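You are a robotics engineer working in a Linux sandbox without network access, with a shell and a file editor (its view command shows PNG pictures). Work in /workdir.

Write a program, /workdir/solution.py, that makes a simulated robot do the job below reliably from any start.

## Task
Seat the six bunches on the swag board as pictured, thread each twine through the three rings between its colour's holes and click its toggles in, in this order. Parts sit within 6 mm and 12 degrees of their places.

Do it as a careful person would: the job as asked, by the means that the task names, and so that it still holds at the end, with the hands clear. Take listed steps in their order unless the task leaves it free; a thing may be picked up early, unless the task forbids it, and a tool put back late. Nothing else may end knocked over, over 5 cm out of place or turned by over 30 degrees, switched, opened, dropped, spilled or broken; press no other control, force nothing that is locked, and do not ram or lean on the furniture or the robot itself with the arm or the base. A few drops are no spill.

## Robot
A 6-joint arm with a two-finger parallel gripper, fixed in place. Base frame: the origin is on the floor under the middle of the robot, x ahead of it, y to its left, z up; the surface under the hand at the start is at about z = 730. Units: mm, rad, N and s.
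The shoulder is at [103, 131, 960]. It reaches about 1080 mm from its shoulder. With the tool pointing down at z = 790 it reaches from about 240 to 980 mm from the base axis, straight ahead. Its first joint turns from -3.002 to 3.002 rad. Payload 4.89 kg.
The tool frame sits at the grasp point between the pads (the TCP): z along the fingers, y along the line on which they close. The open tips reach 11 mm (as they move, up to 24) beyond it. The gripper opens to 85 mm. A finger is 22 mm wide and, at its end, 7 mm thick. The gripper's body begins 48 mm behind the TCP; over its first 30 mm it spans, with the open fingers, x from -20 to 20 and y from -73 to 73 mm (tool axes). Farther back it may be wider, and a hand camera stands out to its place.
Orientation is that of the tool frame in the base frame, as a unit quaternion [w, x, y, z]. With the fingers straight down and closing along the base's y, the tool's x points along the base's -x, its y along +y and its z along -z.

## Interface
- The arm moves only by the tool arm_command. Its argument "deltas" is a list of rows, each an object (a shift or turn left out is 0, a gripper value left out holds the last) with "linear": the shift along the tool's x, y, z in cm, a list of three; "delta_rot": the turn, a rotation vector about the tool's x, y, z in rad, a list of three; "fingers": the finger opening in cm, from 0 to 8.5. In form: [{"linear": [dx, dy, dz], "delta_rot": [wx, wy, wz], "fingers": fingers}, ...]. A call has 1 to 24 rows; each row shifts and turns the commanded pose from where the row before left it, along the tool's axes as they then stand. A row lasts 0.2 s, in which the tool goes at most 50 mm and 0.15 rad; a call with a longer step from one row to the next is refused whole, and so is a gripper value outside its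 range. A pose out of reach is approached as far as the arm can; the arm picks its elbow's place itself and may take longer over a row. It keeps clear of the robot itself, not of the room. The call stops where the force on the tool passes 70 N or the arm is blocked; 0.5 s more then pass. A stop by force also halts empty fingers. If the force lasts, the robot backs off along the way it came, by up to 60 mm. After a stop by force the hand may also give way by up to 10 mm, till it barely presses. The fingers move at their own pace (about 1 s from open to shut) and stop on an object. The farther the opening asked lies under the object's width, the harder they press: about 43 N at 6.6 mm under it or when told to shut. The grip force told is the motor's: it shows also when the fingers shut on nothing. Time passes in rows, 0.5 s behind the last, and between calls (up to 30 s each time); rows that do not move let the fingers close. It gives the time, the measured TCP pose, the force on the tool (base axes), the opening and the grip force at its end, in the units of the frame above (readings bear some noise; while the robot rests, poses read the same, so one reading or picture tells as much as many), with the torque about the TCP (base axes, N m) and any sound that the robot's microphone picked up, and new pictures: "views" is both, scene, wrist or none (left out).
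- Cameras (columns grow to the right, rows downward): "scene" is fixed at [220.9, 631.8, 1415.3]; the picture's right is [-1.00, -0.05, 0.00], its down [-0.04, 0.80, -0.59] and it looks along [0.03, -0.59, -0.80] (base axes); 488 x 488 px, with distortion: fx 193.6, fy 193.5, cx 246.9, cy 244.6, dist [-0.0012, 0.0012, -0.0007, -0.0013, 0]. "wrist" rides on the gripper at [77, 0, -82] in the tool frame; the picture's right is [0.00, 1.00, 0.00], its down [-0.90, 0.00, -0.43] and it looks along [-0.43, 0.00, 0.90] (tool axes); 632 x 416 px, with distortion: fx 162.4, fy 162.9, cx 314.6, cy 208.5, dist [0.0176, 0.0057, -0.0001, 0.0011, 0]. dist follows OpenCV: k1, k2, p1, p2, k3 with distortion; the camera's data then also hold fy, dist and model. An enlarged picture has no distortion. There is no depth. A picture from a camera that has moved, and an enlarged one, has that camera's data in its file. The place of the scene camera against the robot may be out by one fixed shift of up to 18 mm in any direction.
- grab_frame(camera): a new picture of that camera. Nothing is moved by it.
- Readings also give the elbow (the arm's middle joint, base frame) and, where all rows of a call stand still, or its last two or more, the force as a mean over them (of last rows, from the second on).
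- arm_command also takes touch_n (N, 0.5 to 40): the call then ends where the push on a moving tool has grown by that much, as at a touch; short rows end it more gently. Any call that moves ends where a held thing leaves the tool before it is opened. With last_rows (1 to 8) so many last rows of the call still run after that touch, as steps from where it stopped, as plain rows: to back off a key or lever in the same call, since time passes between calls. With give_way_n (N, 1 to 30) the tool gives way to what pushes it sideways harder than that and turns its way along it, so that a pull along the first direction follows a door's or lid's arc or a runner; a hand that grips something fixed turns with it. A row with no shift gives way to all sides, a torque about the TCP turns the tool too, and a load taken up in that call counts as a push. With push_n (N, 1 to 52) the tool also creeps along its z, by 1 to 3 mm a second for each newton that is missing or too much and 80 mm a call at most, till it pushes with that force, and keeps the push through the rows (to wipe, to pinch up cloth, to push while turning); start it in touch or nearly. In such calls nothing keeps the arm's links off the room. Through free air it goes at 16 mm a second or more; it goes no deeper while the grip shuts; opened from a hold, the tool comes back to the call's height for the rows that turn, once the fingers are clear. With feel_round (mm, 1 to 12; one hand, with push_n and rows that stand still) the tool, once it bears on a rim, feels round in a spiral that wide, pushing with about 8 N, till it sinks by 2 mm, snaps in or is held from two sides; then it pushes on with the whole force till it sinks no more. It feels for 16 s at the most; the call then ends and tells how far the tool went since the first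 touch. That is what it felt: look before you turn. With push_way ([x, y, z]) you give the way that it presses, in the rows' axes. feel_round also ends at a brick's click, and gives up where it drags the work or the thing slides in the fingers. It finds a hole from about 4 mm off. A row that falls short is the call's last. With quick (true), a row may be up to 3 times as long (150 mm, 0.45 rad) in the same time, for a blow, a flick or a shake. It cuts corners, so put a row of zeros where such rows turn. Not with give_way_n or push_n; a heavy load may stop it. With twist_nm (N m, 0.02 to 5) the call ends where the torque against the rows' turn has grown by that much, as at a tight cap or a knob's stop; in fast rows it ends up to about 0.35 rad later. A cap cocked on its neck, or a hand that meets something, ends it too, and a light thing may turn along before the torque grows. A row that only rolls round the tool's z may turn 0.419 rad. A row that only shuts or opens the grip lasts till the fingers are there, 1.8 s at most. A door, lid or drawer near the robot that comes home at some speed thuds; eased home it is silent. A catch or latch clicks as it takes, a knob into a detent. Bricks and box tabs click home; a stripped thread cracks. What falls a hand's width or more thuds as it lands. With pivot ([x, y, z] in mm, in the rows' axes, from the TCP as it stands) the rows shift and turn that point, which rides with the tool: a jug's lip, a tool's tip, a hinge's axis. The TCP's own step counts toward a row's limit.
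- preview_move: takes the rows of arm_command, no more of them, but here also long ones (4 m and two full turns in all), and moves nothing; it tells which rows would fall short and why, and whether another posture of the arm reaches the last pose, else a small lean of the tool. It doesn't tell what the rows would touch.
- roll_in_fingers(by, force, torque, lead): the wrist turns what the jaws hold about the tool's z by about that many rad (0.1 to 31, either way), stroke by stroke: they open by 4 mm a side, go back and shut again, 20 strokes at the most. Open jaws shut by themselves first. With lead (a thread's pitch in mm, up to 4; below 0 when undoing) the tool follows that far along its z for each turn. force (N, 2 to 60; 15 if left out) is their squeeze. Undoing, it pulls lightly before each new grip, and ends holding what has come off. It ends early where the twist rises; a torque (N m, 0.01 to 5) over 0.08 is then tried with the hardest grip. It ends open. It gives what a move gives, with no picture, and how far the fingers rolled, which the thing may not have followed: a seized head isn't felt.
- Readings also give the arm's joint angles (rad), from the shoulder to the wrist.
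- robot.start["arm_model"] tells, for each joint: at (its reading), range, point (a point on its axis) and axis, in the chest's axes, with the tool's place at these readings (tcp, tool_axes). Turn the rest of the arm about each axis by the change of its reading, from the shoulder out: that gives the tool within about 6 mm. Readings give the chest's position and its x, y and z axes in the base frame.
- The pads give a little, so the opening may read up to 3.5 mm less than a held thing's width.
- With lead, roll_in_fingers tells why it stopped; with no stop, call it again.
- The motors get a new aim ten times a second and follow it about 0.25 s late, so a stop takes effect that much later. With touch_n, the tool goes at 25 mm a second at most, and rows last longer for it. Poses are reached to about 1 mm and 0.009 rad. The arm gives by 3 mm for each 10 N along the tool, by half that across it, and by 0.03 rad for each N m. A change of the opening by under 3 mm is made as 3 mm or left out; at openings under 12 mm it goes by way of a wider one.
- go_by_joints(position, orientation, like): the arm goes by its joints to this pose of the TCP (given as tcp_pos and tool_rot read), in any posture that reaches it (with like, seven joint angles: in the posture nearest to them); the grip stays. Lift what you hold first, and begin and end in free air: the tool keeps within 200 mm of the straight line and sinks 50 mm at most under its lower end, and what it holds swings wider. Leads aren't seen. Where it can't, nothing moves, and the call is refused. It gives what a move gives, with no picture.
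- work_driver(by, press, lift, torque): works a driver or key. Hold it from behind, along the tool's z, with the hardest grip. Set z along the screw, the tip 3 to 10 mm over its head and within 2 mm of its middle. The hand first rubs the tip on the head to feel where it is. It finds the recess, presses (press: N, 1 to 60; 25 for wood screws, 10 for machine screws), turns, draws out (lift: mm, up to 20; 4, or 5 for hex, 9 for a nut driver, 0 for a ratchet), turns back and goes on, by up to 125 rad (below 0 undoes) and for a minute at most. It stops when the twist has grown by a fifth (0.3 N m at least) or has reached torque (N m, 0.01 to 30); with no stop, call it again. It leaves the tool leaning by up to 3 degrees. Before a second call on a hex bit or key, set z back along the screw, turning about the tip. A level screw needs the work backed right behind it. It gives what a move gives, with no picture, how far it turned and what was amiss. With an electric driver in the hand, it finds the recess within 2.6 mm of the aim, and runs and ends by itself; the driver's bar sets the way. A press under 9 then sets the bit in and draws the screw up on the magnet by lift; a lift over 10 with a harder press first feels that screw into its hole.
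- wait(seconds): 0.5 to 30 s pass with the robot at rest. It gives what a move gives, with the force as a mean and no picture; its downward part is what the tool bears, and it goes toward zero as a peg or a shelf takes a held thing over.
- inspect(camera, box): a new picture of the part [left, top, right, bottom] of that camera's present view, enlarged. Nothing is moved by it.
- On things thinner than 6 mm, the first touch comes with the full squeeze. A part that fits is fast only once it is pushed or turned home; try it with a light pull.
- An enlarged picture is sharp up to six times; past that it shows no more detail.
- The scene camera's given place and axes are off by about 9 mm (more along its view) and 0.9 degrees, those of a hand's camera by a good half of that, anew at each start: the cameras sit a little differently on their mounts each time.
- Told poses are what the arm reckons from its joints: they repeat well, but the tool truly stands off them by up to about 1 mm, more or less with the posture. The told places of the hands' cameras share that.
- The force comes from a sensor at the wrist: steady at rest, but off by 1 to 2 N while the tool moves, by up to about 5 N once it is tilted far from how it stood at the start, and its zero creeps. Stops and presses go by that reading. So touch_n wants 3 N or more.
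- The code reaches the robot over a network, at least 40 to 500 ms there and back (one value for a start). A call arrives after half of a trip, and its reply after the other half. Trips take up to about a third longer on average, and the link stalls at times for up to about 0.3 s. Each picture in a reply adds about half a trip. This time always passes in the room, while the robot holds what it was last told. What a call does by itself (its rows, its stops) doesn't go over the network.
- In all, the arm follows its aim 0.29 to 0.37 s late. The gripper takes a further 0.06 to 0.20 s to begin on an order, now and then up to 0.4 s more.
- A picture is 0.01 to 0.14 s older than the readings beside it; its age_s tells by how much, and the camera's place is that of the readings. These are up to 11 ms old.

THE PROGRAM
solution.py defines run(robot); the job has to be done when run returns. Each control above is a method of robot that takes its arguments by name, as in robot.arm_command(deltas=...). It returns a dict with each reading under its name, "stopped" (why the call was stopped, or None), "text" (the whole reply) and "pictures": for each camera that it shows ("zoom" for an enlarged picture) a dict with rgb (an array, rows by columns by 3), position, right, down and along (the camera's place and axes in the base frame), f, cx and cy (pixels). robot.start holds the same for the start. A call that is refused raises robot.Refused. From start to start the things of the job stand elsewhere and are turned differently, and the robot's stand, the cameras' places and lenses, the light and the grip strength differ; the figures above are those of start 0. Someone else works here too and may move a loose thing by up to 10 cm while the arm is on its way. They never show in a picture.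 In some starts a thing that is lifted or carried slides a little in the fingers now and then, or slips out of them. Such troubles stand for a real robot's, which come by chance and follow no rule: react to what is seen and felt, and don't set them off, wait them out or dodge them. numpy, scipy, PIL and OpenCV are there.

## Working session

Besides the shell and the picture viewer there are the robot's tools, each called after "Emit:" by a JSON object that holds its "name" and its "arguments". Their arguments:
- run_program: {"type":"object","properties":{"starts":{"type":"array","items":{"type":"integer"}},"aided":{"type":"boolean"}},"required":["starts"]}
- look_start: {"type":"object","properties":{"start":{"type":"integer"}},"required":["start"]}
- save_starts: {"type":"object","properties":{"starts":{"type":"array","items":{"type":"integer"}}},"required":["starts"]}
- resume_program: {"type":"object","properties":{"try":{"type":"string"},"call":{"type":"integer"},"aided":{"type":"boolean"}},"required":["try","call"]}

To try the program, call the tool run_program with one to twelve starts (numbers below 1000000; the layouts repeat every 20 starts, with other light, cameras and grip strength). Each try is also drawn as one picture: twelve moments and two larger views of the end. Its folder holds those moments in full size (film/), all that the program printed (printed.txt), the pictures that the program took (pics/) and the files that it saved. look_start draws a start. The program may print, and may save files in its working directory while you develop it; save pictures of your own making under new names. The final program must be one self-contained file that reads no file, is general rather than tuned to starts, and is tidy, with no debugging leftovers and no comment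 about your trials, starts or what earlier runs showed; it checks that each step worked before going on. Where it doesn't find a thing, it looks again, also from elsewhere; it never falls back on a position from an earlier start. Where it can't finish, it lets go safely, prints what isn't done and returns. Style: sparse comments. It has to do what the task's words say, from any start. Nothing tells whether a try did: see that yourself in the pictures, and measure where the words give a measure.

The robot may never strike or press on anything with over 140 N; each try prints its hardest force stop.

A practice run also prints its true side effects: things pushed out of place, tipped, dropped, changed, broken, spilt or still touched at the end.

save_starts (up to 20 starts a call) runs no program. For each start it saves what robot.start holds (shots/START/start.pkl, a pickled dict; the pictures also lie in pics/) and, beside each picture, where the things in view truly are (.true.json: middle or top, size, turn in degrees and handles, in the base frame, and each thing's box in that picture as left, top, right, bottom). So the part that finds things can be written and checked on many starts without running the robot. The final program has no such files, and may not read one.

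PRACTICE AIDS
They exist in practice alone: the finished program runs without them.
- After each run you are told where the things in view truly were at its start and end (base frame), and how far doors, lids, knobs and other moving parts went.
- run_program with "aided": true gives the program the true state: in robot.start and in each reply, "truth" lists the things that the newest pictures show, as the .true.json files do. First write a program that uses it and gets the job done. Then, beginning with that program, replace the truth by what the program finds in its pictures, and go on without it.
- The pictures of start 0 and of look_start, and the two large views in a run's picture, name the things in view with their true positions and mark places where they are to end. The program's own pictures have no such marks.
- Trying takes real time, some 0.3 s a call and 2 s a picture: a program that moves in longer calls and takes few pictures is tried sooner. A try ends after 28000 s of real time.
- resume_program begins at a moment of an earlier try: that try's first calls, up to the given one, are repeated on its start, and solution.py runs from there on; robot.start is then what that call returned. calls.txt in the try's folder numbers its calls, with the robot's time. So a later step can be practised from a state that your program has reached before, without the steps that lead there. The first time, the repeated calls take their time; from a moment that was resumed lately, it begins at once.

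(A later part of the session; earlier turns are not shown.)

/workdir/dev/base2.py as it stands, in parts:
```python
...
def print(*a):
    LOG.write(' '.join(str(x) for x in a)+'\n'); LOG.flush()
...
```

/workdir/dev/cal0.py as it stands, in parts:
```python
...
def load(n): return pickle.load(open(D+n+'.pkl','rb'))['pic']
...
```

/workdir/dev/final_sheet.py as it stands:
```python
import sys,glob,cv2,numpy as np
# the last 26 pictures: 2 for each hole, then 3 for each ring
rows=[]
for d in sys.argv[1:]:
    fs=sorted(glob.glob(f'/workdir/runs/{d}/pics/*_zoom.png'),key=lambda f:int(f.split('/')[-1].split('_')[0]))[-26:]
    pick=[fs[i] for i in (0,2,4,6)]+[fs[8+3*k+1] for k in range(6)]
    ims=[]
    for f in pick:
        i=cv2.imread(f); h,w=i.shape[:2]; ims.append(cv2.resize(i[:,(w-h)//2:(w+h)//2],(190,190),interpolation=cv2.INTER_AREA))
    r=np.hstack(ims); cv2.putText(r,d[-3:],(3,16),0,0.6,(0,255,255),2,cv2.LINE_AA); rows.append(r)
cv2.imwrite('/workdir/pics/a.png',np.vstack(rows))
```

View /workdir/pics/b.png

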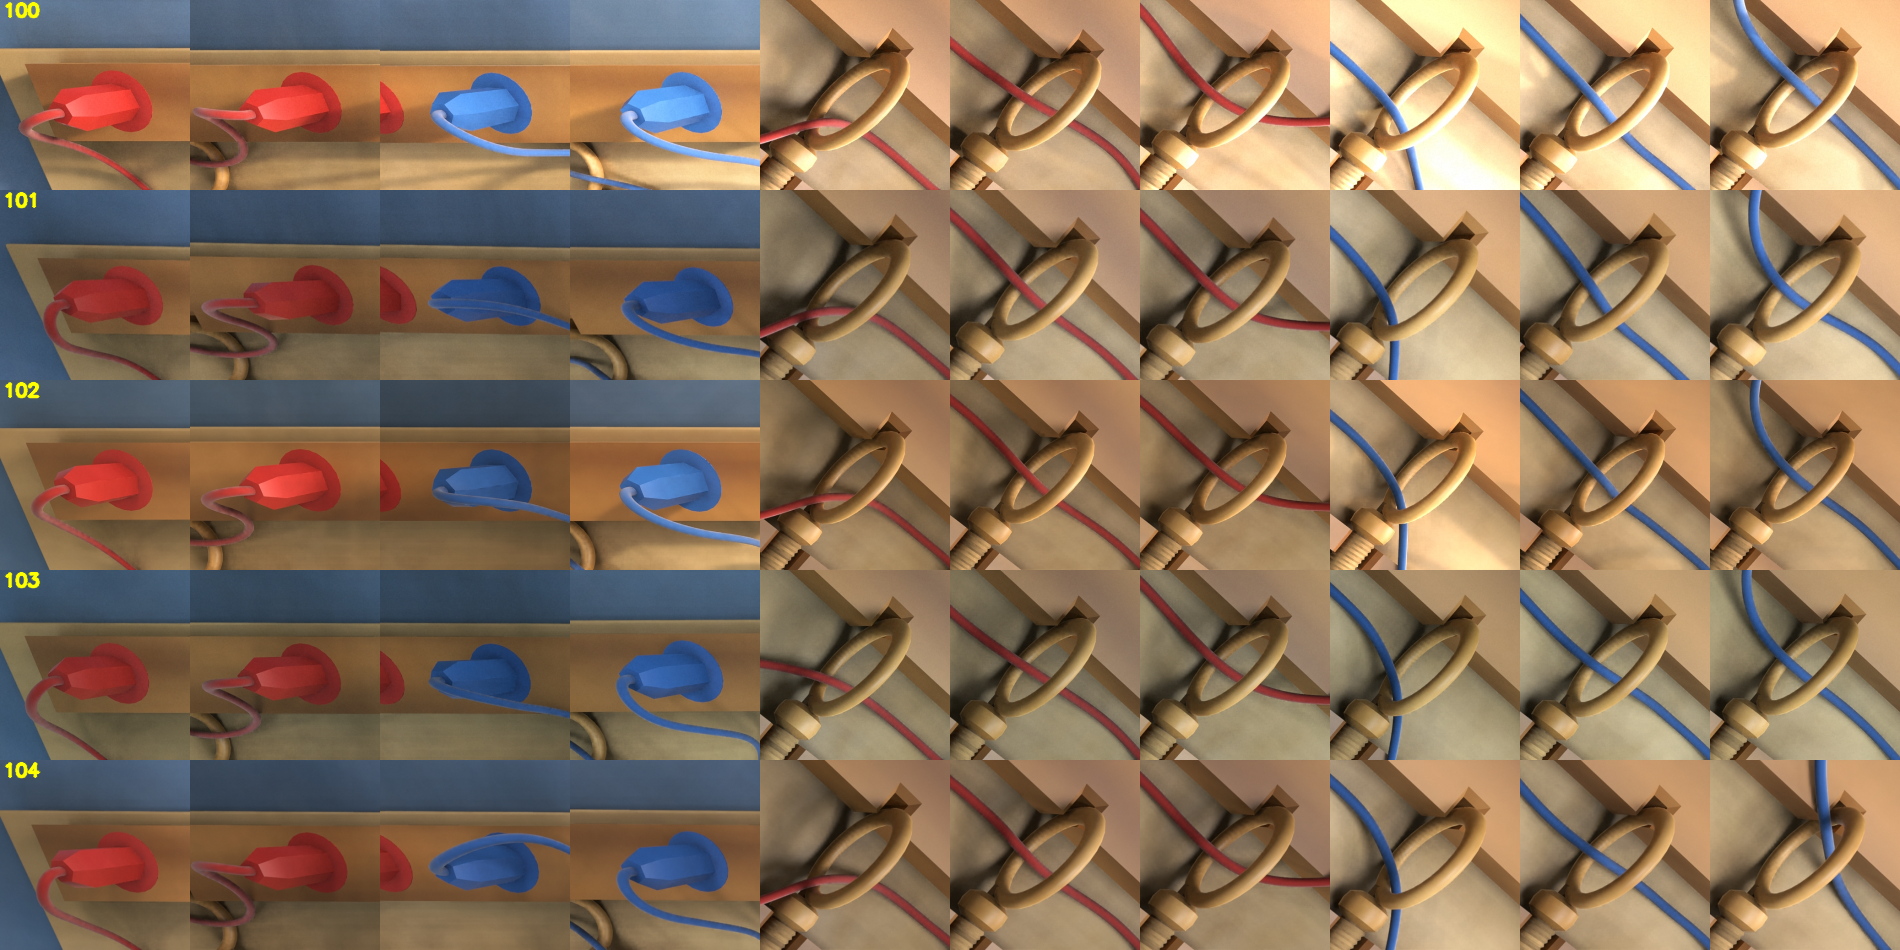

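View /workdir/pics/a.png

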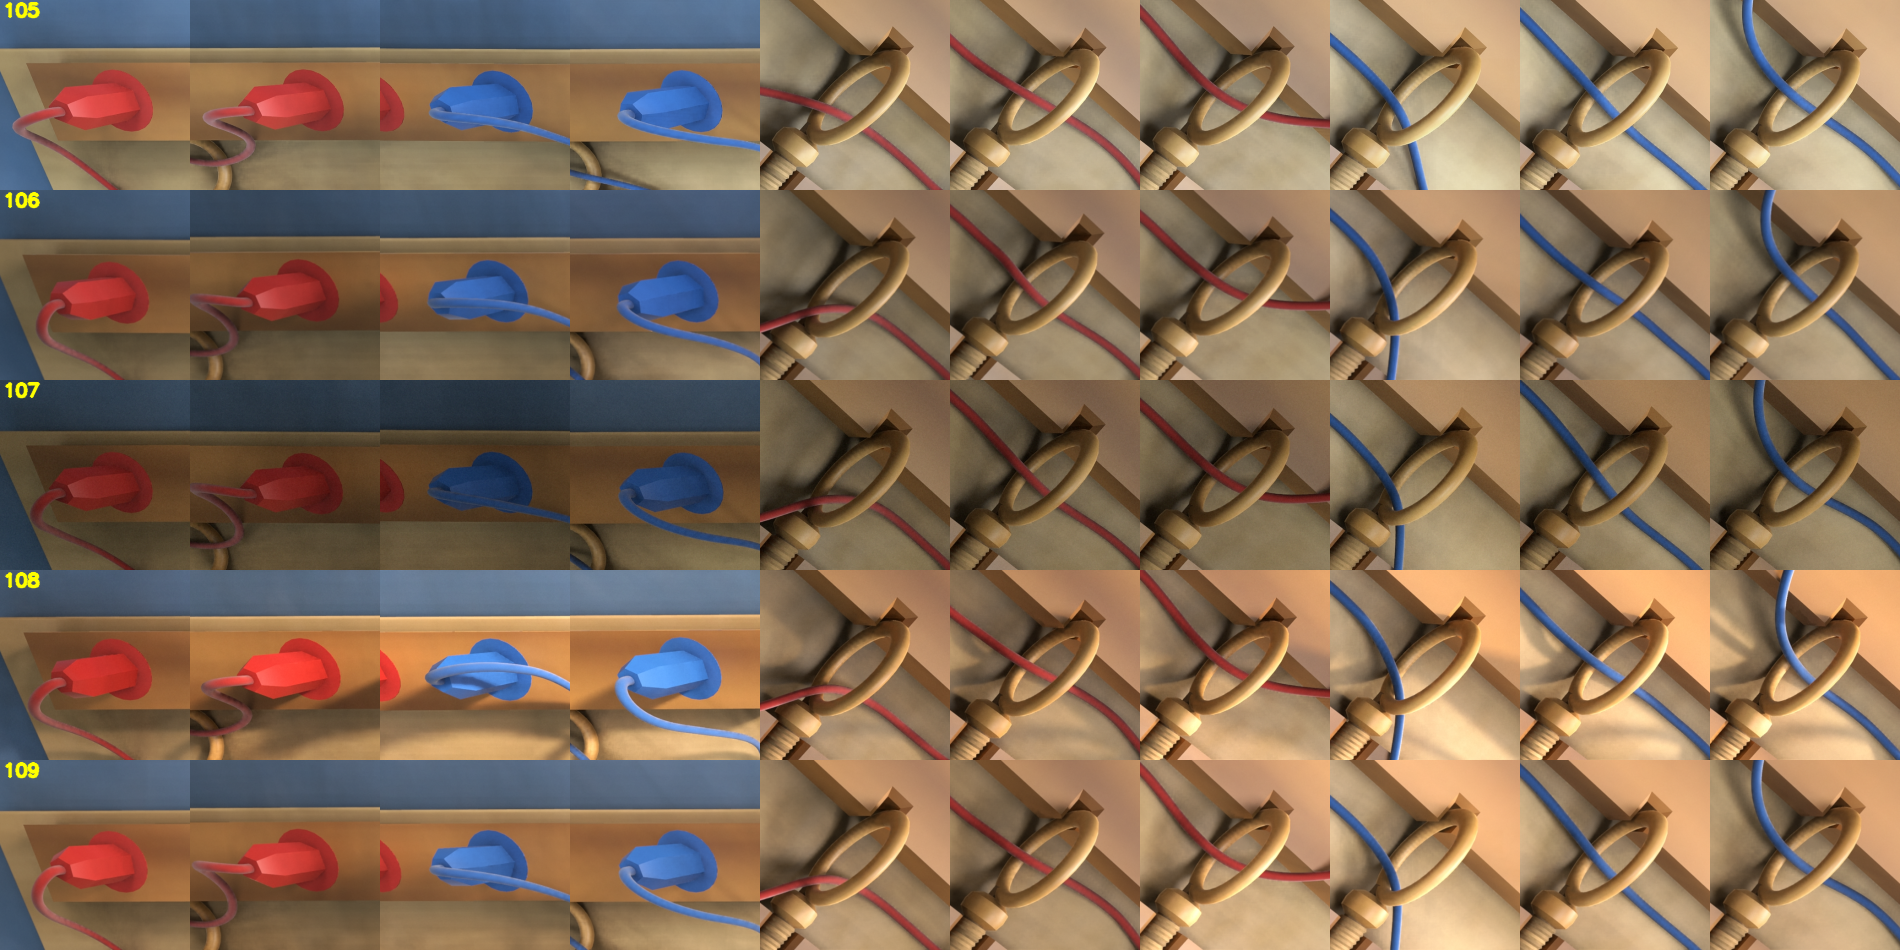

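Emit:
{"name": "run_program", "arguments": {"starts": [110,111,112,113,114,115,116,117,118,119]}}

```text
start 110: the program ran to its end; ended at 949 s after 645 calls; force stops 0; side effects: none; picture: runs/051_start110/film.png
truly, at the start (base frame, mm): ringed willow bunch middle [590.0, 72.0, 759.0], turned 90.0 degrees; ringed bud bunch middle [590.0, 282.0, 759.0], turned 90.0 degrees; ringed berry bunch middle [590.0, -138.0, 759.0], turned 90.0 degrees; ringed fern bunch middle [590.0, 388.0, 759.0], turned 90.0 degrees; ringed heather bunch middle [590.0, -32.0, 759.0], turned 90.0 degrees; ringed eucalyptus bunch middle [590.0, 178.0, 759.0], turned 90.0 degrees; red twine middle [495.0, -240.0, 743.0]; red toggle middle [633.0, -262.0, 747.0], turned 90.0 degrees; red toggle middle [633.0, -218.0, 747.0], turned 90.0 degrees; blue twine middle [495.0, 490.0, 743.0]; blue toggle middle [633.0, 512.0, 747.0], turned 90.0 degrees; blue toggle middle [633.0, 468.0, 747.0], turned 90.0 degrees
truly, at the end (base frame, mm): ringed willow bunch middle [419.0, -150.0, 759.0], turned 90.0 degrees; ringed bud bunch middle [420.0, -60.0, 759.0], turned 90.0 degrees; ringed berry bunch middle [419.0, 30.0, 759.0], turned 90.0 degrees; ringed fern bunch middle [419.0, 220.0, 759.0], turned 90.0 degrees; ringed heather bunch middle [419.0, 310.0, 759.0], turned 90.0 degrees; ringed eucalyptus bunch middle [419.0, 400.0, 759.0], turned 90.0 degrees; red twine middle [369.0, -88.0, 756.0]; red toggle middle [336.0, 97.0, 767.0], turned -144.0 degrees; blue twine middle [366.0, 350.0, 754.0]; blue toggle middle [336.0, 470.0, 767.0], turned -90.0 degrees; blue toggle middle [336.0, 153.0, 767.0], turned -35.0 degrees; swag board middle [495.0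, 125.0, 743.0], turned 90.0 degrees
Done: six bunches seated, two twines threaded, four toggles in.

start 111: the program ran to its end; ended at 865 s after 598 calls; force stops 0; side effects: none; picture: runs/051_start111/film.png
truly, at the start (base frame, mm): ringed willow bunch middle [433.0, -472.0, 759.0], turned 45.0 degrees; ringed bud bunch middle [582.0, -323.0, 759.0], turned 45.0 degrees; ringed berry bunch middle [285.0, -621.0, 759.0], turned 45.0 degrees; ringed fern bunch middle [656.0, -249.0, 759.0], turned 45.0 degrees; ringed heather bunch middle [359.0, -546.0, 759.0], turned 45.0 degrees; ringed eucalyptus bunch middle [508.0, -398.0, 759.0], turned 45.0 degrees; red twine middle [145.0, -626.0, 743.0]; red toggle middle [228.0, -739.0, 747.0], turned 45.0 degrees; red toggle middle [259.0, -708.0, 747.0], turned 45.0 degrees; blue twine middle [661.0, -109.0, 743.0]; blue toggle middle [775.0, -192.0, 747.0], turned 45.0 degrees; blue toggle middle [744.0, -223.0, 747.0], turned 45.0 degrees
truly, at the end (base frame, mm): ringed willow bunch middle [155.0, -508.0, 759.0], turned 45.0 degrees; ringed bud bunch middle [218.0, -445.0, 759.0], turned 45.0 degrees; ringed berry bunch middle [282.0, -382.0, 759.0], turned 45.0 degrees; ringed fern bunch middle [414.0, -245.0, 759.0], turned 45.0 degrees; ringed heather bunch middle [480.0, -184.0, 759.0], turned 45.0 degrees; ringed eucalyptus bunch middle [543.0, -119.0, 759.0], turned 45.0 degrees; red twine middle [150.0, -434.0, 755.0]; red toggle middle [271.0, -275.0, 767.0], turned 170.0 degrees; blue twine middle [470.0, -113.0, 756.0]; blue toggle middle [535.0, -11.0, 767.0], turned -105.0 degrees; blue toggle middle [311.0, -235.0, 767.0], turned -19.0 degrees; swag board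 middle [403.0, -368.0, 743.0], turned 45.0 degrees
Done: six bunches seated, two twines threaded, four toggles in.

start 112: the program ran to its end; ended at 933 s after 644 calls; force stops 0; side effects: none; picture: runs/051_start112/film.png
truly, at the start (base frame, mm): ringed willow bunch middle [575.0, -472.0, 759.0], turned 45.0 degrees; ringed bud bunch middle [723.0, -323.0, 759.0], turned 45.0 degrees; ringed berry bunch middle [426.0, -620.0, 759.0], turned 45.0 degrees; ringed fern bunch middle [798.0, -249.0, 759.0], turned 45.0 degrees; ringed heather bunch middle [501.0, -546.0, 759.0], turned 45.0 degrees; ringed eucalyptus bunch middle [649.0, -398.0, 759.0], turned 45.0 degrees; red twine middle [287.0, -626.0, 743.0]; red toggle middle [369.0, -739.0, 747.0], turned 45.0 degrees; red toggle middle [400.0, -708.0, 747.0], turned 45.0 degrees; blue twine middle [803.0, -109.0, 743.0]; blue toggle middle [916.0, -192.0, 747.0], turned 45.0 degrees; blue toggle middle [885.0, -223.0, 747.0], turned 45.0 degrees; swag board middle [545.0, -367.0, 743.0], turned 45.0 degrees
truly, at the end (base frame, mm): ringed willow bunch middle [297.0, -509.0, 759.0], turned 44.0 degrees; ringed bud bunch middle [360.0, -445.0, 759.0], turned 45.0 degrees; ringed berry bunch middle [423.0, -382.0, 759.0], turned 45.0 degrees; ringed fern bunch middle [558.0, -247.0, 759.0], turned 45.0 degrees; ringed heather bunch middle [621.0, -183.0, 759.0], turned 45.0 degrees; ringed eucalyptus bunch middle [685.0, -120.0, 759.0], turned 45.0 degrees; red twine middle [299.0, -435.0, 756.0]; red toggle middle [188.0, -499.0, 767.0], turned -161.0 degrees; red toggle middle [412.0, -275.0, 767.0], turned -130.0 degrees; blue twine middle [610.0, -123.0, 756.0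]; blue toggle middle [676.0, -11.0, 767.0], turned -134.0 degrees; blue toggle middle [452.0, -235.0, 767.0], turned -165.0 degrees; swag board middle [545.0, -368.0, 743.0], turned 45.0 degrees
Done: six bunches seated, two twines threaded, four toggles in.

start 113: the program ran to its end; ended at 1083 s after 703 calls; force stops 0; side effects: none; picture: runs/051_start113/film.png
truly, at the start (base frame, mm): ringed willow bunch middle [469.0, -437.0, 759.0], turned 45.0 degrees; ringed bud bunch middle [617.0, -288.0, 759.0], turned 45.0 degrees; ringed berry bunch middle [320.0, -585.0, 759.0], turned 45.0 degrees; ringed fern bunch middle [691.0, -214.0, 759.0], turned 45.0 degrees; ringed heather bunch middle [394.0, -511.0, 759.0], turned 45.0 degrees; ringed eucalyptus bunch middle [543.0, -363.0, 759.0], turned 45.0 degrees; red twine middle [180.0, -590.0, 743.0]; red toggle middle [263.0, -704.0, 747.0], turned 45.0 degrees; red toggle middle [294.0, -673.0, 747.0], turned 45.0 degrees; blue twine middle [696.0, -74.0, 743.0]; blue toggle middle [810.0, -157.0, 747.0], turned 45.0 degrees; blue toggle middle [779.0, -188.0, 747.0], turned 45.0 degrees
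truly, at the end (base frame, mm): ringed willow bunch middle [191.0, -474.0, 759.0], turned 45.0 degrees; ringed bud bunch middle [255.0, -410.0, 759.0], turned 45.0 degrees; ringed berry bunch middle [318.0, -347.0, 759.0], turned 44.0 degrees; ringed fern bunch middle [452.0, -212.0, 759.0], turned 45.0 degrees; ringed heather bunch middle [516.0, -148.0, 759.0], turned 45.0 degrees; ringed eucalyptus bunch middle [580.0, -84.0, 759.0], turned 45.0 degrees; red twine middle [194.0, -391.0, 754.0]; red toggle middle [82.0, -464.0, 767.0], turned 1.0 degrees; red toggle middle [306.0, -240.0, 767.0], turned -130.0 degrees; blue twine middle [506.0, -86.0, 756.0]; blue toggle middle [570.0, 24.0, 767.0], turned -133.0 degrees; blue toggle middle [346.0, -200.0, 767.0], turned -45.0 degrees; swag board middle [438.0, -332.0, 743.0], turned 45.0 degrees
Done: six bunches seated, two twines threaded, four toggles in.

start 114: the program ran to its end; ended at 889 s after 594 calls; force stops 0; side effects: none; picture: runs/051_start114/film.png
truly, at the start (base frame, mm): ringed willow bunch middle [469.0, -507.0, 759.0], turned 45.0 degrees; ringed bud bunch middle [617.0, -359.0, 759.0], turned 45.0 degrees; ringed berry bunch middle [320.0, -656.0, 759.0], turned 45.0 degrees; ringed fern bunch middle [691.0, -284.0, 759.0], turned 45.0 degrees; ringed heather bunch middle [395.0, -582.0, 759.0], turned 45.0 degrees; ringed eucalyptus bunch middle [543.0, -433.0, 759.0], turned 45.0 degrees; red twine middle [180.0, -661.0, 743.0]; red toggle middle [263.0, -774.0, 747.0], turned 45.0 degrees; red toggle middle [294.0, -743.0, 747.0], turned 45.0 degrees; blue twine middle [696.0, -145.0, 743.0]; blue toggle middle [810.0, -227.0, 747.0], turned 45.0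 degrees; blue toggle middle [779.0, -258.0, 747.0], turned 45.0 degrees; swag board middle [439.0, -403.0, 743.0], turned 45.0 degrees
truly, at the end (base frame, mm): ringed willow bunch middle [191.0, -545.0, 759.0], turned 45.0 degrees; ringed bud bunch middle [254.0, -481.0, 759.0], turned 45.0 degrees; ringed berry bunch middle [318.0, -417.0, 759.0], turned 44.0 degrees; ringed fern bunch middle [451.0, -281.0, 759.0], turned 45.0 degrees; ringed heather bunch middle [515.0, -219.0, 759.0], turned 45.0 degrees; ringed eucalyptus bunch middle [579.0, -155.0, 759.0], turned 45.0 degrees; red twine middle [190.0, -470.0, 756.0]; red toggle middle [82.0, -535.0, 767.0], turned 173.0 degrees; red toggle middle [306.0, -311.0, 767.0], turned 111.0 degrees; blue twine middle [506.0, -152.0, 755.0]; blue toggle middle [570.0, -47.0, 767.0], turned -132.0 degrees; blue toggle middle [346.0, -271.0, 767.0], turned -165.0 degrees; swag board middle [439.0, -403.0, 743.0], turned 45.0 degrees
Done: six bunches seated, two twines threaded, four toggles in.

start 115: the program ran to its end; ended at 1053 s after 605 calls; force stops 0; side effects: none; picture: runs/051_start115/film.png
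truly, at the start (base frame, mm): ringed willow bunch middle [610.0, -507.0, 759.0], turned 45.0 degrees; ringed bud bunch middle [759.0, -359.0, 759.0], turned 45.0 degrees; ringed berry bunch middle [462.0, -656.0, 759.0], turned 45.0 degrees; ringed fern bunch middle [833.0, -284.0, 759.0], turned 45.0 degrees; ringed heather bunch middle [536.0, -582.0, 759.0], turned 45.0 degrees; ringed eucalyptus bunch middle [684.0, -433.0, 759.0], turned 45.0 degrees; red twine middle [322.0, -661.0, 743.0]; red toggle middle [404.0, -774.0, 747.0], turned 45.0 degrees; red toggle middle [435.0, -743.0, 747.0], turned 45.0 degrees; blue twine middle [838.0, -145.0, 743.0]; blue toggle middle [951.0, -227.0, 747.0], turned 45.0 degrees; blue toggle middle [920.0, -258.0, 747.0], turned 45.0 degrees; swag board middle [580.0, -403.0, 743.0], turned 45.0 degrees
truly, at the end (base frame, mm): ringed willow bunch middle [331.0, -542.0, 759.0], turned 45.0 degrees; ringed bud bunch middle [397.0, -481.0, 759.0], turned 45.0 degrees; ringed berry bunch middle [458.0, -415.0, 759.0], turned 45.0 degrees; ringed fern bunch middle [594.0, -282.0, 759.0], turned 45.0 degrees; ringed heather bunch middle [658.0, -218.0, 759.0], turned 45.0 degrees; ringed eucalyptus bunch middle [721.0, -154.0, 759.0], turned 45.0 degrees; red twine middle [329.0, -471.0, 755.0]; red toggle middle [224.0, -534.0, 767.0], turned -136.0 degrees; red toggle middle [448.0, -310.0, 767.0], turned -99.0 degrees; blue twine middle [648.0, -156.0, 756.0]; blue toggle middle [711.0, -46.0, 767.0], turned -134.0 degrees; blue toggle middle [487.0, -271.0, 767.0], turned -15.0 degrees; swag board middle [580.0, -403.0, 743.0], turned 45.0 degrees
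Done: six bunches seated, two twines threaded, four toggles in.

start 116: the program ran to its end; ended at 960 s after 597 calls; force stops 0; side effects: none; picture: runs/051_start116/film.png
truly, at the start (base frame, mm): ringed willow bunch middle [575.0, -401.0, 759.0], turned 45.0 degrees; ringed bud bunch middle [723.0, -253.0, 759.0], turned 45.0 degrees; ringed berry bunch middle [464.0, -579.0, 759.0], turned -125.0 degrees; ringed fern bunch middle [797.0, -179.0, 759.0], turned 45.0 degrees; ringed heather bunch middle [500.0, -476.0, 759.0], turned 45.0 degrees; ringed eucalyptus bunch middle [649.0, -327.0, 759.0], turned 45.0 degrees; red twine middle [286.0, -555.0, 743.0]; red toggle middle [369.0, -668.0, 747.0], turned 45.0 degrees; red toggle middle [400.0, -637.0, 747.0], turned 45.0 degrees; blue twine middle [802.0, -39.0, 743.0]; blue toggle middle [916.0, -121.0, 747.0], turned 45.0 degrees; blue toggle middle [885.0, -152.0, 747.0], turned 45.0 degrees; swag board middle [544.0, -297.0, 743.0], turned 45.0 degrees
truly, at the end (base frame, mm): ringed willow bunch middle [297.0, -439.0, 759.0], turned 45.0 degrees; ringed bud bunch middle [360.0, -374.0, 759.0], turned 45.0 degrees; ringed berry bunch middle [424.0, -311.0, 759.0], turned 45.0 degrees; ringed fern bunch middle [558.0, -177.0, 759.0], turned 45.0 degrees; ringed heather bunch middle [621.0, -113.0, 759.0], turned 45.0 degrees; ringed eucalyptus bunch middle [685.0, -49.0, 759.0], turned 45.0 degrees; red twine middle [298.0, -363.0, 756.0]; red toggle middle [188.0, -429.0, 767.0], turned 169.0 degrees; red toggle middle [412.0, -204.0, 767.0], turned 171.0 degrees; blue twine middle [612.0, -46.0, 754.0]; blue toggle middle [676.0, 59.0, 767.0], turned -134.0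 degrees; blue toggle middle [452.0, -165.0, 767.0], turned -106.0 degrees; swag board middle [545.0, -297.0, 743.0], turned 45.0 degrees
Done: six bunches seated, two twines threaded, four toggles in.

start 117: the program ran to its end; ended at 1007 s after 594 calls; force stops 0; side effects: none; picture: runs/051_start117/film.png
truly, at the start (base frame, mm): ringed willow bunch middle [539.0, -437.0, 759.0], turned 45.0 degrees; ringed bud bunch middle [688.0, -288.0, 759.0], turned 45.0 degrees; ringed berry bunch middle [391.0, -585.0, 759.0], turned 45.0 degrees; ringed fern bunch middle [762.0, -214.0, 759.0], turned 45.0 degrees; ringed heather bunch middle [465.0, -511.0, 759.0], turned 45.0 degrees; ringed eucalyptus bunch middle [614.0, -362.0, 759.0], turned 45.0 degrees; red twine middle [251.0, -590.0, 743.0]; red toggle middle [334.0, -704.0, 747.0], turned 45.0 degrees; red toggle middle [365.0, -673.0, 747.0], turned 45.0 degrees; blue twine middle [767.0, -74.0, 743.0]; blue toggle middle [881.0, -156.0, 747.0], turned 45.0 degrees; blue toggle middle [850.0, -187.0, 747.0], turned 45.0 degrees
truly, at the end (base frame, mm): ringed willow bunch middle [261.0, -474.0, 759.0], turned 45.0 degrees; ringed bud bunch middle [325.0, -410.0, 759.0], turned 44.0 degrees; ringed berry bunch middle [388.0, -346.0, 759.0], turned 44.0 degrees; ringed fern bunch middle [523.0, -212.0, 759.0], turned 45.0 degrees; ringed heather bunch middle [587.0, -149.0, 759.0], turned 45.0 degrees; ringed eucalyptus bunch middle [650.0, -86.0, 759.0], turned 45.0 degrees; red twine middle [261.0, -400.0, 756.0]; red toggle middle [377.0, -240.0, 767.0], turned 170.0 degrees; blue twine middle [574.0, -87.0, 756.0]; blue toggle middle [641.0, 24.0, 767.0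], turned -134.0 degrees; blue toggle middle [417.0, -200.0, 767.0], turned 160.0 degrees; swag board middle [509.0, -332.0, 743.0], turned 45.0 degrees
Done: six bunches seated, two twines threaded, four toggles in.

start 118: the program ran to its end; ended at 944 s after 609 calls; force stops 0; side effects: none; picture: runs/051_start118/film.png
truly, at the start (base frame, mm): ringed willow bunch middle [539.0, -437.0, 759.0], turned 45.0 degrees; ringed bud bunch middle [688.0, -288.0, 759.0], turned 45.0 degrees; ringed berry bunch middle [391.0, -585.0, 759.0], turned 45.0 degrees; ringed fern bunch middle [823.0, -247.0, 759.0], turned -134.0 degrees; ringed heather bunch middle [465.0, -511.0, 759.0], turned 45.0 degrees; ringed eucalyptus bunch middle [614.0, -362.0, 759.0], turned 45.0 degrees; red twine middle [251.0, -590.0, 743.0]; red toggle middle [334.0, -704.0, 747.0], turned 45.0 degrees; red toggle middle [365.0, -673.0, 747.0], turned 45.0 degrees; blue twine middle [767.0, -74.0, 743.0]; blue toggle middle [881.0, -156.0, 747.0], turned 45.0 degrees; blue toggle middle [850.0, -187.0, 747.0], turned 45.0 degrees; swag board middle [509.0, -332.0, 743.0], turned 45.0 degrees
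truly, at the end (base frame, mm): ringed willow bunch middle [261.0, -474.0, 759.0], turned 45.0 degrees; ringed bud bunch middle [325.0, -410.0, 759.0], turned 45.0 degrees; ringed berry bunch middle [388.0, -347.0, 759.0], turned 45.0 degrees; ringed fern bunch middle [523.0, -212.0, 759.0], turned 45.0 degrees; ringed heather bunch middle [585.0, -148.0, 759.0], turned 45.0 degrees; ringed eucalyptus bunch middle [649.0, -85.0, 759.0], turned 45.0 degrees; red twine middle [262.0, -399.0, 756.0]; red toggle middle [153.0, -464.0, 767.0], turned 175.0 degrees; red toggle middle [377.0, -240.0, 767.0], turned 169.0 degrees; blue twine middle [576.0, -86.0, 756.0]; blue toggle middle [641.0, 24.0, 767.0], turned -133.0 degrees; blue toggle middle [416.0, -200.0, 767.0], turned -75.0 degrees; swag board middle [509.0, -332.0, 743.0], turned 45.0 degrees
Done: six bunches seated, two twines threaded, four toggles in.

start 119: the program ran to its end; ended at 1071 s after 629 calls; force stops 0; side effects: none; picture: runs/051_start119/film.png
truly, at the start (base frame, mm): ringed willow bunch middle [504.0, -401.0, 759.0], turned 45.0 degrees; ringed bud bunch middle [652.0, -253.0, 759.0], turned 45.0 degrees; ringed berry bunch middle [355.0, -550.0, 759.0], turned 45.0 degrees; ringed fern bunch middle [727.0, -179.0, 759.0], turned 45.0 degrees; ringed heather bunch middle [430.0, -476.0, 759.0], turned 45.0 degrees; ringed eucalyptus bunch middle [578.0, -327.0, 759.0], turned 45.0 degrees; red twine middle [216.0, -555.0, 743.0]; red toggle middle [298.0, -668.0, 747.0], turned 45.0 degrees; red toggle middle [329.0, -637.0, 747.0], turned 45.0 degrees; blue twine middle [732.0, -39.0, 743.0]; blue toggle middle [845.0, -121.0, 747.0], turned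 45.0 degrees; blue toggle middle [814.0, -152.0, 747.0], turned 45.0 degrees; swag board middle [474.0, -297.0, 743.0], turned 45.0 degrees; swag leaflet middle [825.0, -484.0, 863.0], turned -117.0 degrees
truly, at the end (base frame, mm): ringed willow bunch middle [226.0, -439.0, 759.0], turned 45.0 degrees; ringed bud bunch middle [289.0, -375.0, 759.0], turned 45.0 degrees; ringed berry bunch middle [352.0, -311.0, 759.0], turned 45.0 degrees; ringed fern bunch middle [485.0, -175.0, 759.0], turned 45.0 degrees; ringed heather bunch middle [550.0, -113.0, 759.0], turned 45.0 degrees; ringed eucalyptus bunch middle [613.0, -48.0, 759.0], turned 45.0 degrees; red twine middle [226.0, -365.0, 755.0]; red toggle middle [341.0, -205.0, 767.0], turned 171.0 degrees; blue twine middle [541.0, -47.0, 755.0]; blue toggle middle [605.0, 59.0, 767.0], turned -132.0 degrees; blue toggle middle [381.0, -165.0, 767.0], turned -105.0 degrees; swag board middle [474.0, -297.0, 743.0], turned 45.0 degrees
Done: six bunches seated, two twines threaded, four toggles in.
```

```bash
cd /workdir; python3 dev/final_sheet.py 051_start11{0,1,2,3,4}; cp pics/a.png pics/b.png; python3 dev/final_sheet.py 051_start11{5,6,7,8,9}
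```

```text
(no output)
```

View /workdir/pics/b.png

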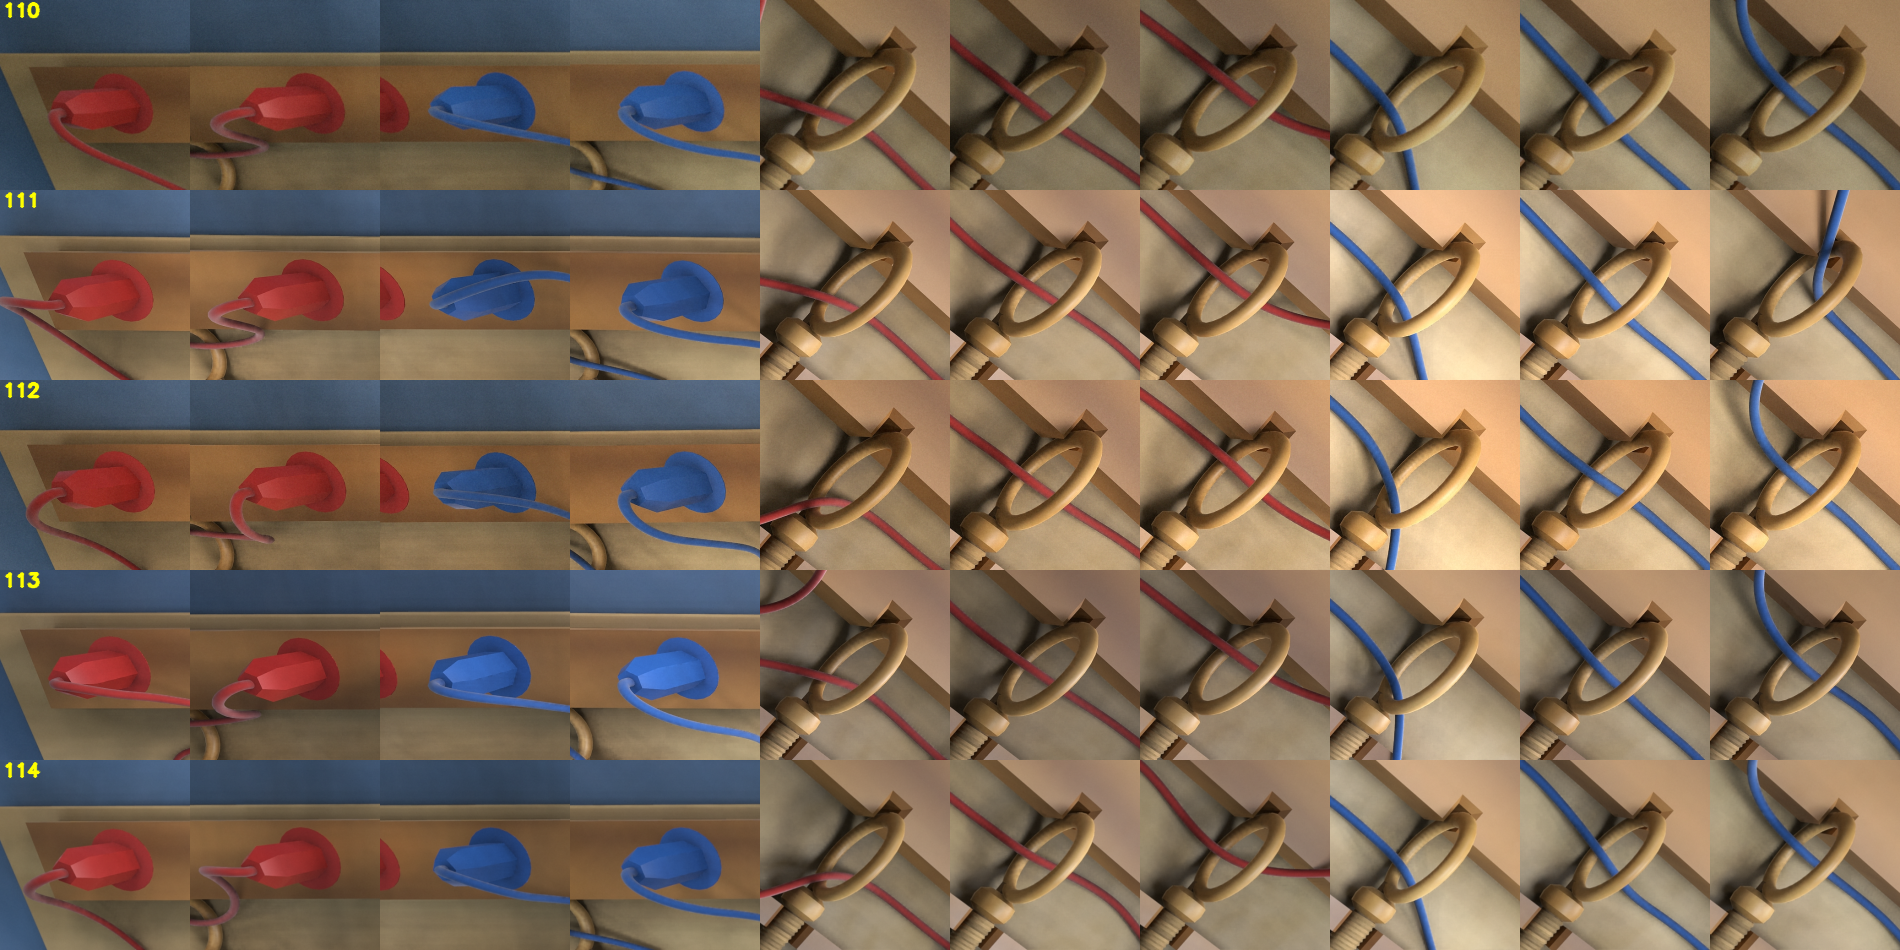

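View /workdir/pics/a.png

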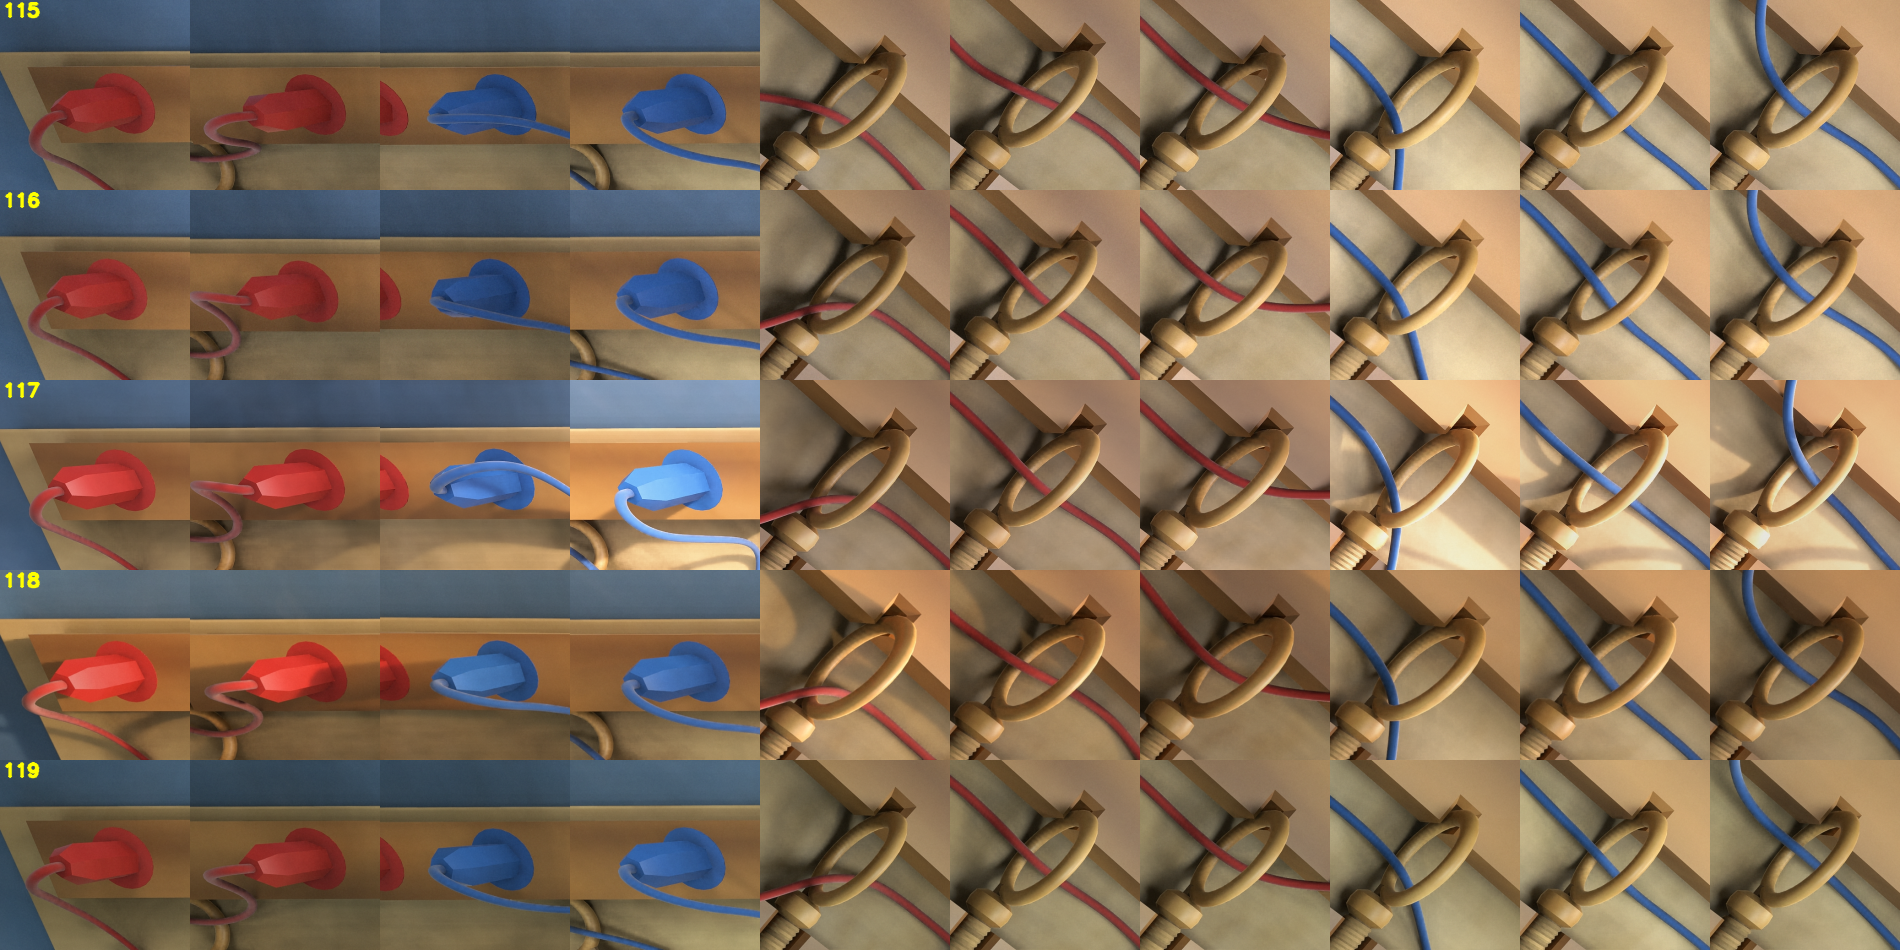

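```bash
cd /workdir; cat > dev/extra.py <<'E'
import sys,glob,json,difflib,numpy as np
B={100:(509,-261,45),101:(580,-403,45),102:(403,-368,45),103:(495,-25,90),104:(580,-332,45),105:(474,-368,45),106:(509,-332,45),107:(474,-368,45),108:(545,-438,45),109:(580,-403,45),
110:(495,125,90),111:(403,-368,45),112:(545,-367,45),113:(438,-332,45),114:(439,-403,45),115:(580,-403,45),116:(545,-297,45),117:(509,-332,45),118:(509,-332,45),119:(474,-297,45)}
def seq(s):
    d=glob.glob(f'/workdir/runs/05[01]_start{s}')[0]; x,y,a=B[s]; a=np.radians(a); R=np.array([[np.cos(a),-np.sin(a)],[np.sin(a),np.cos(a)]]); out=[]
    for f in sorted(glob.glob(d+'/pics/*_zoom.json'),key=lambda f:int(f.split('/')[-1].split('_')[0])):
        j=json.load(open(f)); import PIL.Image as I; w,h=I.open(f[:-4]+'png').size
        r=np.array(j['along'])+np.array(j['right'])*(w/2-j['cx'])/j['f']+np.array(j['down'])*(h/2-j['cy'])/j['f']
        p=np.array(j['position']); p=p+r*(756-p[2])/r[2]
        out.append((int(f.split('/')[-1].split('_')[0]),(p[:2]-(x,y))@R))
    return out
if __name__=='__main__':
    base=seq(101)
    for s in B:
        q=seq(s); n,m=len(base),len(q)
        D=np.zeros((n+1,m+1)); D[0]=np.arange(m+1); D[:,0]=np.arange(n+1)
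        c=lambda i,j: 0.02*np.linalg.norm(base[i][1]-q[j][1]) if np.linalg.norm(base[i][1]-q[j][1])<35 else 1.9
        for i in range(n):
            for j in range(m): D[i+1,j+1]=min(D[i,j]+c(i,j),D[i,j+1]+1,D[i+1,j]+1)
        i,j,ex=n,m,[]
        while i and j:
            if abs(D[i,j]-D[i-1,j-1]-c(i-1,j-1))<1e-9: i-=1;j-=1
            elif abs(D[i,j]-D[i,j-1]-1)<1e-9: j-=1; ex.append(j)
            else: i-=1
        ex=ex[::-1]; print(s,m-n,' '.join(f'{q[j][0]}({q[j][1][0]:.0f},{q[j][1][1]:.0f})' for j in ex if j>62),'| early',sum(j<=62 for j in ex))
E
python3 dev/extra.py; ls start0/pics shots/0 shots/0/pics 2>/dev/null; python3 -c "
import json,glob
f=glob.glob('/workdir/shots/0/**/*scene*.true.json',recursive=True)[0]; j=json.load(open(f)); print(str(j)[:900])"
```

```text
100 12  | early 12
101 0  | early 0
102 15 435(140,137) 437(136,123) 444(139,133) 446(134,116) 454(137,126) 456(134,118) 459(130,120) 470(134,157) 472(134,155) | early 6
103 0  | early 0
104 2  | early 2
105 6  | early 6
106 17 274(-151,127) 276(-151,126) 283(-150,119) 285(-150,126) 293(-150,118) 295(-151,124) 298(-149,117) 309(-138,154) 311(-139,149) 544(-351,158) 546(-329,158) 550(-315,156) 558(-351,158) 603(339,158) 605(360,159) 609(377,157) 617(339,158) | early 0
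107 0  | early 0
108 3 340(276,127) 342(260,131) 360(279,127) | early 0
109 18 426(176,132) 433(155,133) 435(160,136) 448(180,135) 450(185,131) 453(176,134) | early 12
110 18  | early 18
111 0  | early 0
112 11 506(-49,156) 509(-57,155) 524(-15,164) 526(-29,164) 528(-35,167) 537(-42,171) 539(-31,194) 541(-12,192) 544(-24,203) 559(-46,159) 575(-47,163) | early 0
113 23 525(-348,155) 527(-329,154) 529(-342,158) 532(-320,157) 534(-315,151) 537(-316,164) 548(-352,54) 550(-353,56) 553(-356,49) 572(-348,154) 574(-329,154) 579(-361,136) 583(-361,139) 593(-353,54) 595(-355,56) 598(-357,49) 616(-349,155) 716(24,154) | early 6
114 0  | early 0
115 4 566(12,164) 568(36,165) 572(51,164) 580(12,164) | early 0
116 0  | early 0
117 0  | early 0
118 3  | early 3
119 10 590(10,162) 592(29,163) 605(10,162) 607(29,163) | early 6
shots/0:
pics
start.pkl

shots/0/pics:
000_scene.json
000_scene.png
000_scene.true.json
000_wrist.json
000_wrist.png
000_wrist.true.json

start0/pics:
000_scene.json
000_scene.png
000_wrist.json
000_wrist.png
{'time_s': 0.0, 'things': [{'name': 'ringed willow bunch', 'centre': [539.0, -366.0, 759.0], 'size': [74.0, 144.0, 37.0], 'yaw': 45.0, 'tilt': 0, 'foot_top_z': [741.0, 778.0], 'box': [192, 170, 209, 181]}, {'name': 'ringed bud bunch', 'centre': [688.0, -218.0, 759.0], 'size': [74.0, 144.0, 37.0], 'yaw': 45.0, 'tilt': 0, 'foot_top_z': [741.0, 778.0], 'box': [160, 184, 176, 197]}, {'name': 'ringed berry bunch', 'centre': [391.0, -515.0, 759.0], 'size': [74.0, 144.0, 37.0], 'yaw': 45.0, 'tilt': 0, 'foot_top_z': [741.0, 778.0], 'box': [219, 157, 236, 167]}, {'name': 'ringed fern bunch', 'centre': [762.0, -143.0, 759.0], 'size': [74.0, 144.0, 37.0], 'yaw': 45.0, 'tilt': 0, 'foot_top_z': [741.0, 778.0], 'box': [141, 193, 158, 206]}, {'name': 'ringed heather bunch',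 'centre': [465.0, -440.0, 759.0], 'size': [74.0, 144.0, 37.0], 'yaw': 45.0, 'tilt': 0, 'foot_top_z': [741.0, 778.0], 'box': [205, 
```

```bash
cd /workdir; cat > dev/pick.py <<'E'
import sys,glob,cv2,numpy as np
rows=[]
for a in sys.argv[1:]:
    s,lo,hi=map(int,a.split(':'))
    d=glob.glob(f'/workdir/runs/05[0-9]_start{s}')[0]
    fs=[f for f in sorted(glob.glob(d+'/pics/*_zoom.png'),key=lambda f:int(f.split('/')[-1].split('_')[0])) if lo<=int(f.split('/')[-1].split('_')[0])<=hi]
    ims=[]
    for f in fs[:10]:
        i=cv2.imread(f); h,w=i.shape[:2]; i=cv2.resize(i[:,(w-h)//2:(w+h)//2],(180,180),interpolation=cv2.INTER_AREA); cv2.putText(i,f'{s}/'+f.split('/')[-1][:3],(3,14),0,0.45,(0,255,255),1,cv2.LINE_AA); ims.append(i)
    rows.append(np.hstack(ims+[np.zeros_like(ims[0])]*(10-len(ims))))
cv2.imwrite('/workdir/pics/a.png',np.vstack(rows))
E
python3 dev/pick.py 102:425:460 106:262:300 109:415:455 112:498:546 113:515:575 113:572:620 115:560:585
```

```text
(no output)
```

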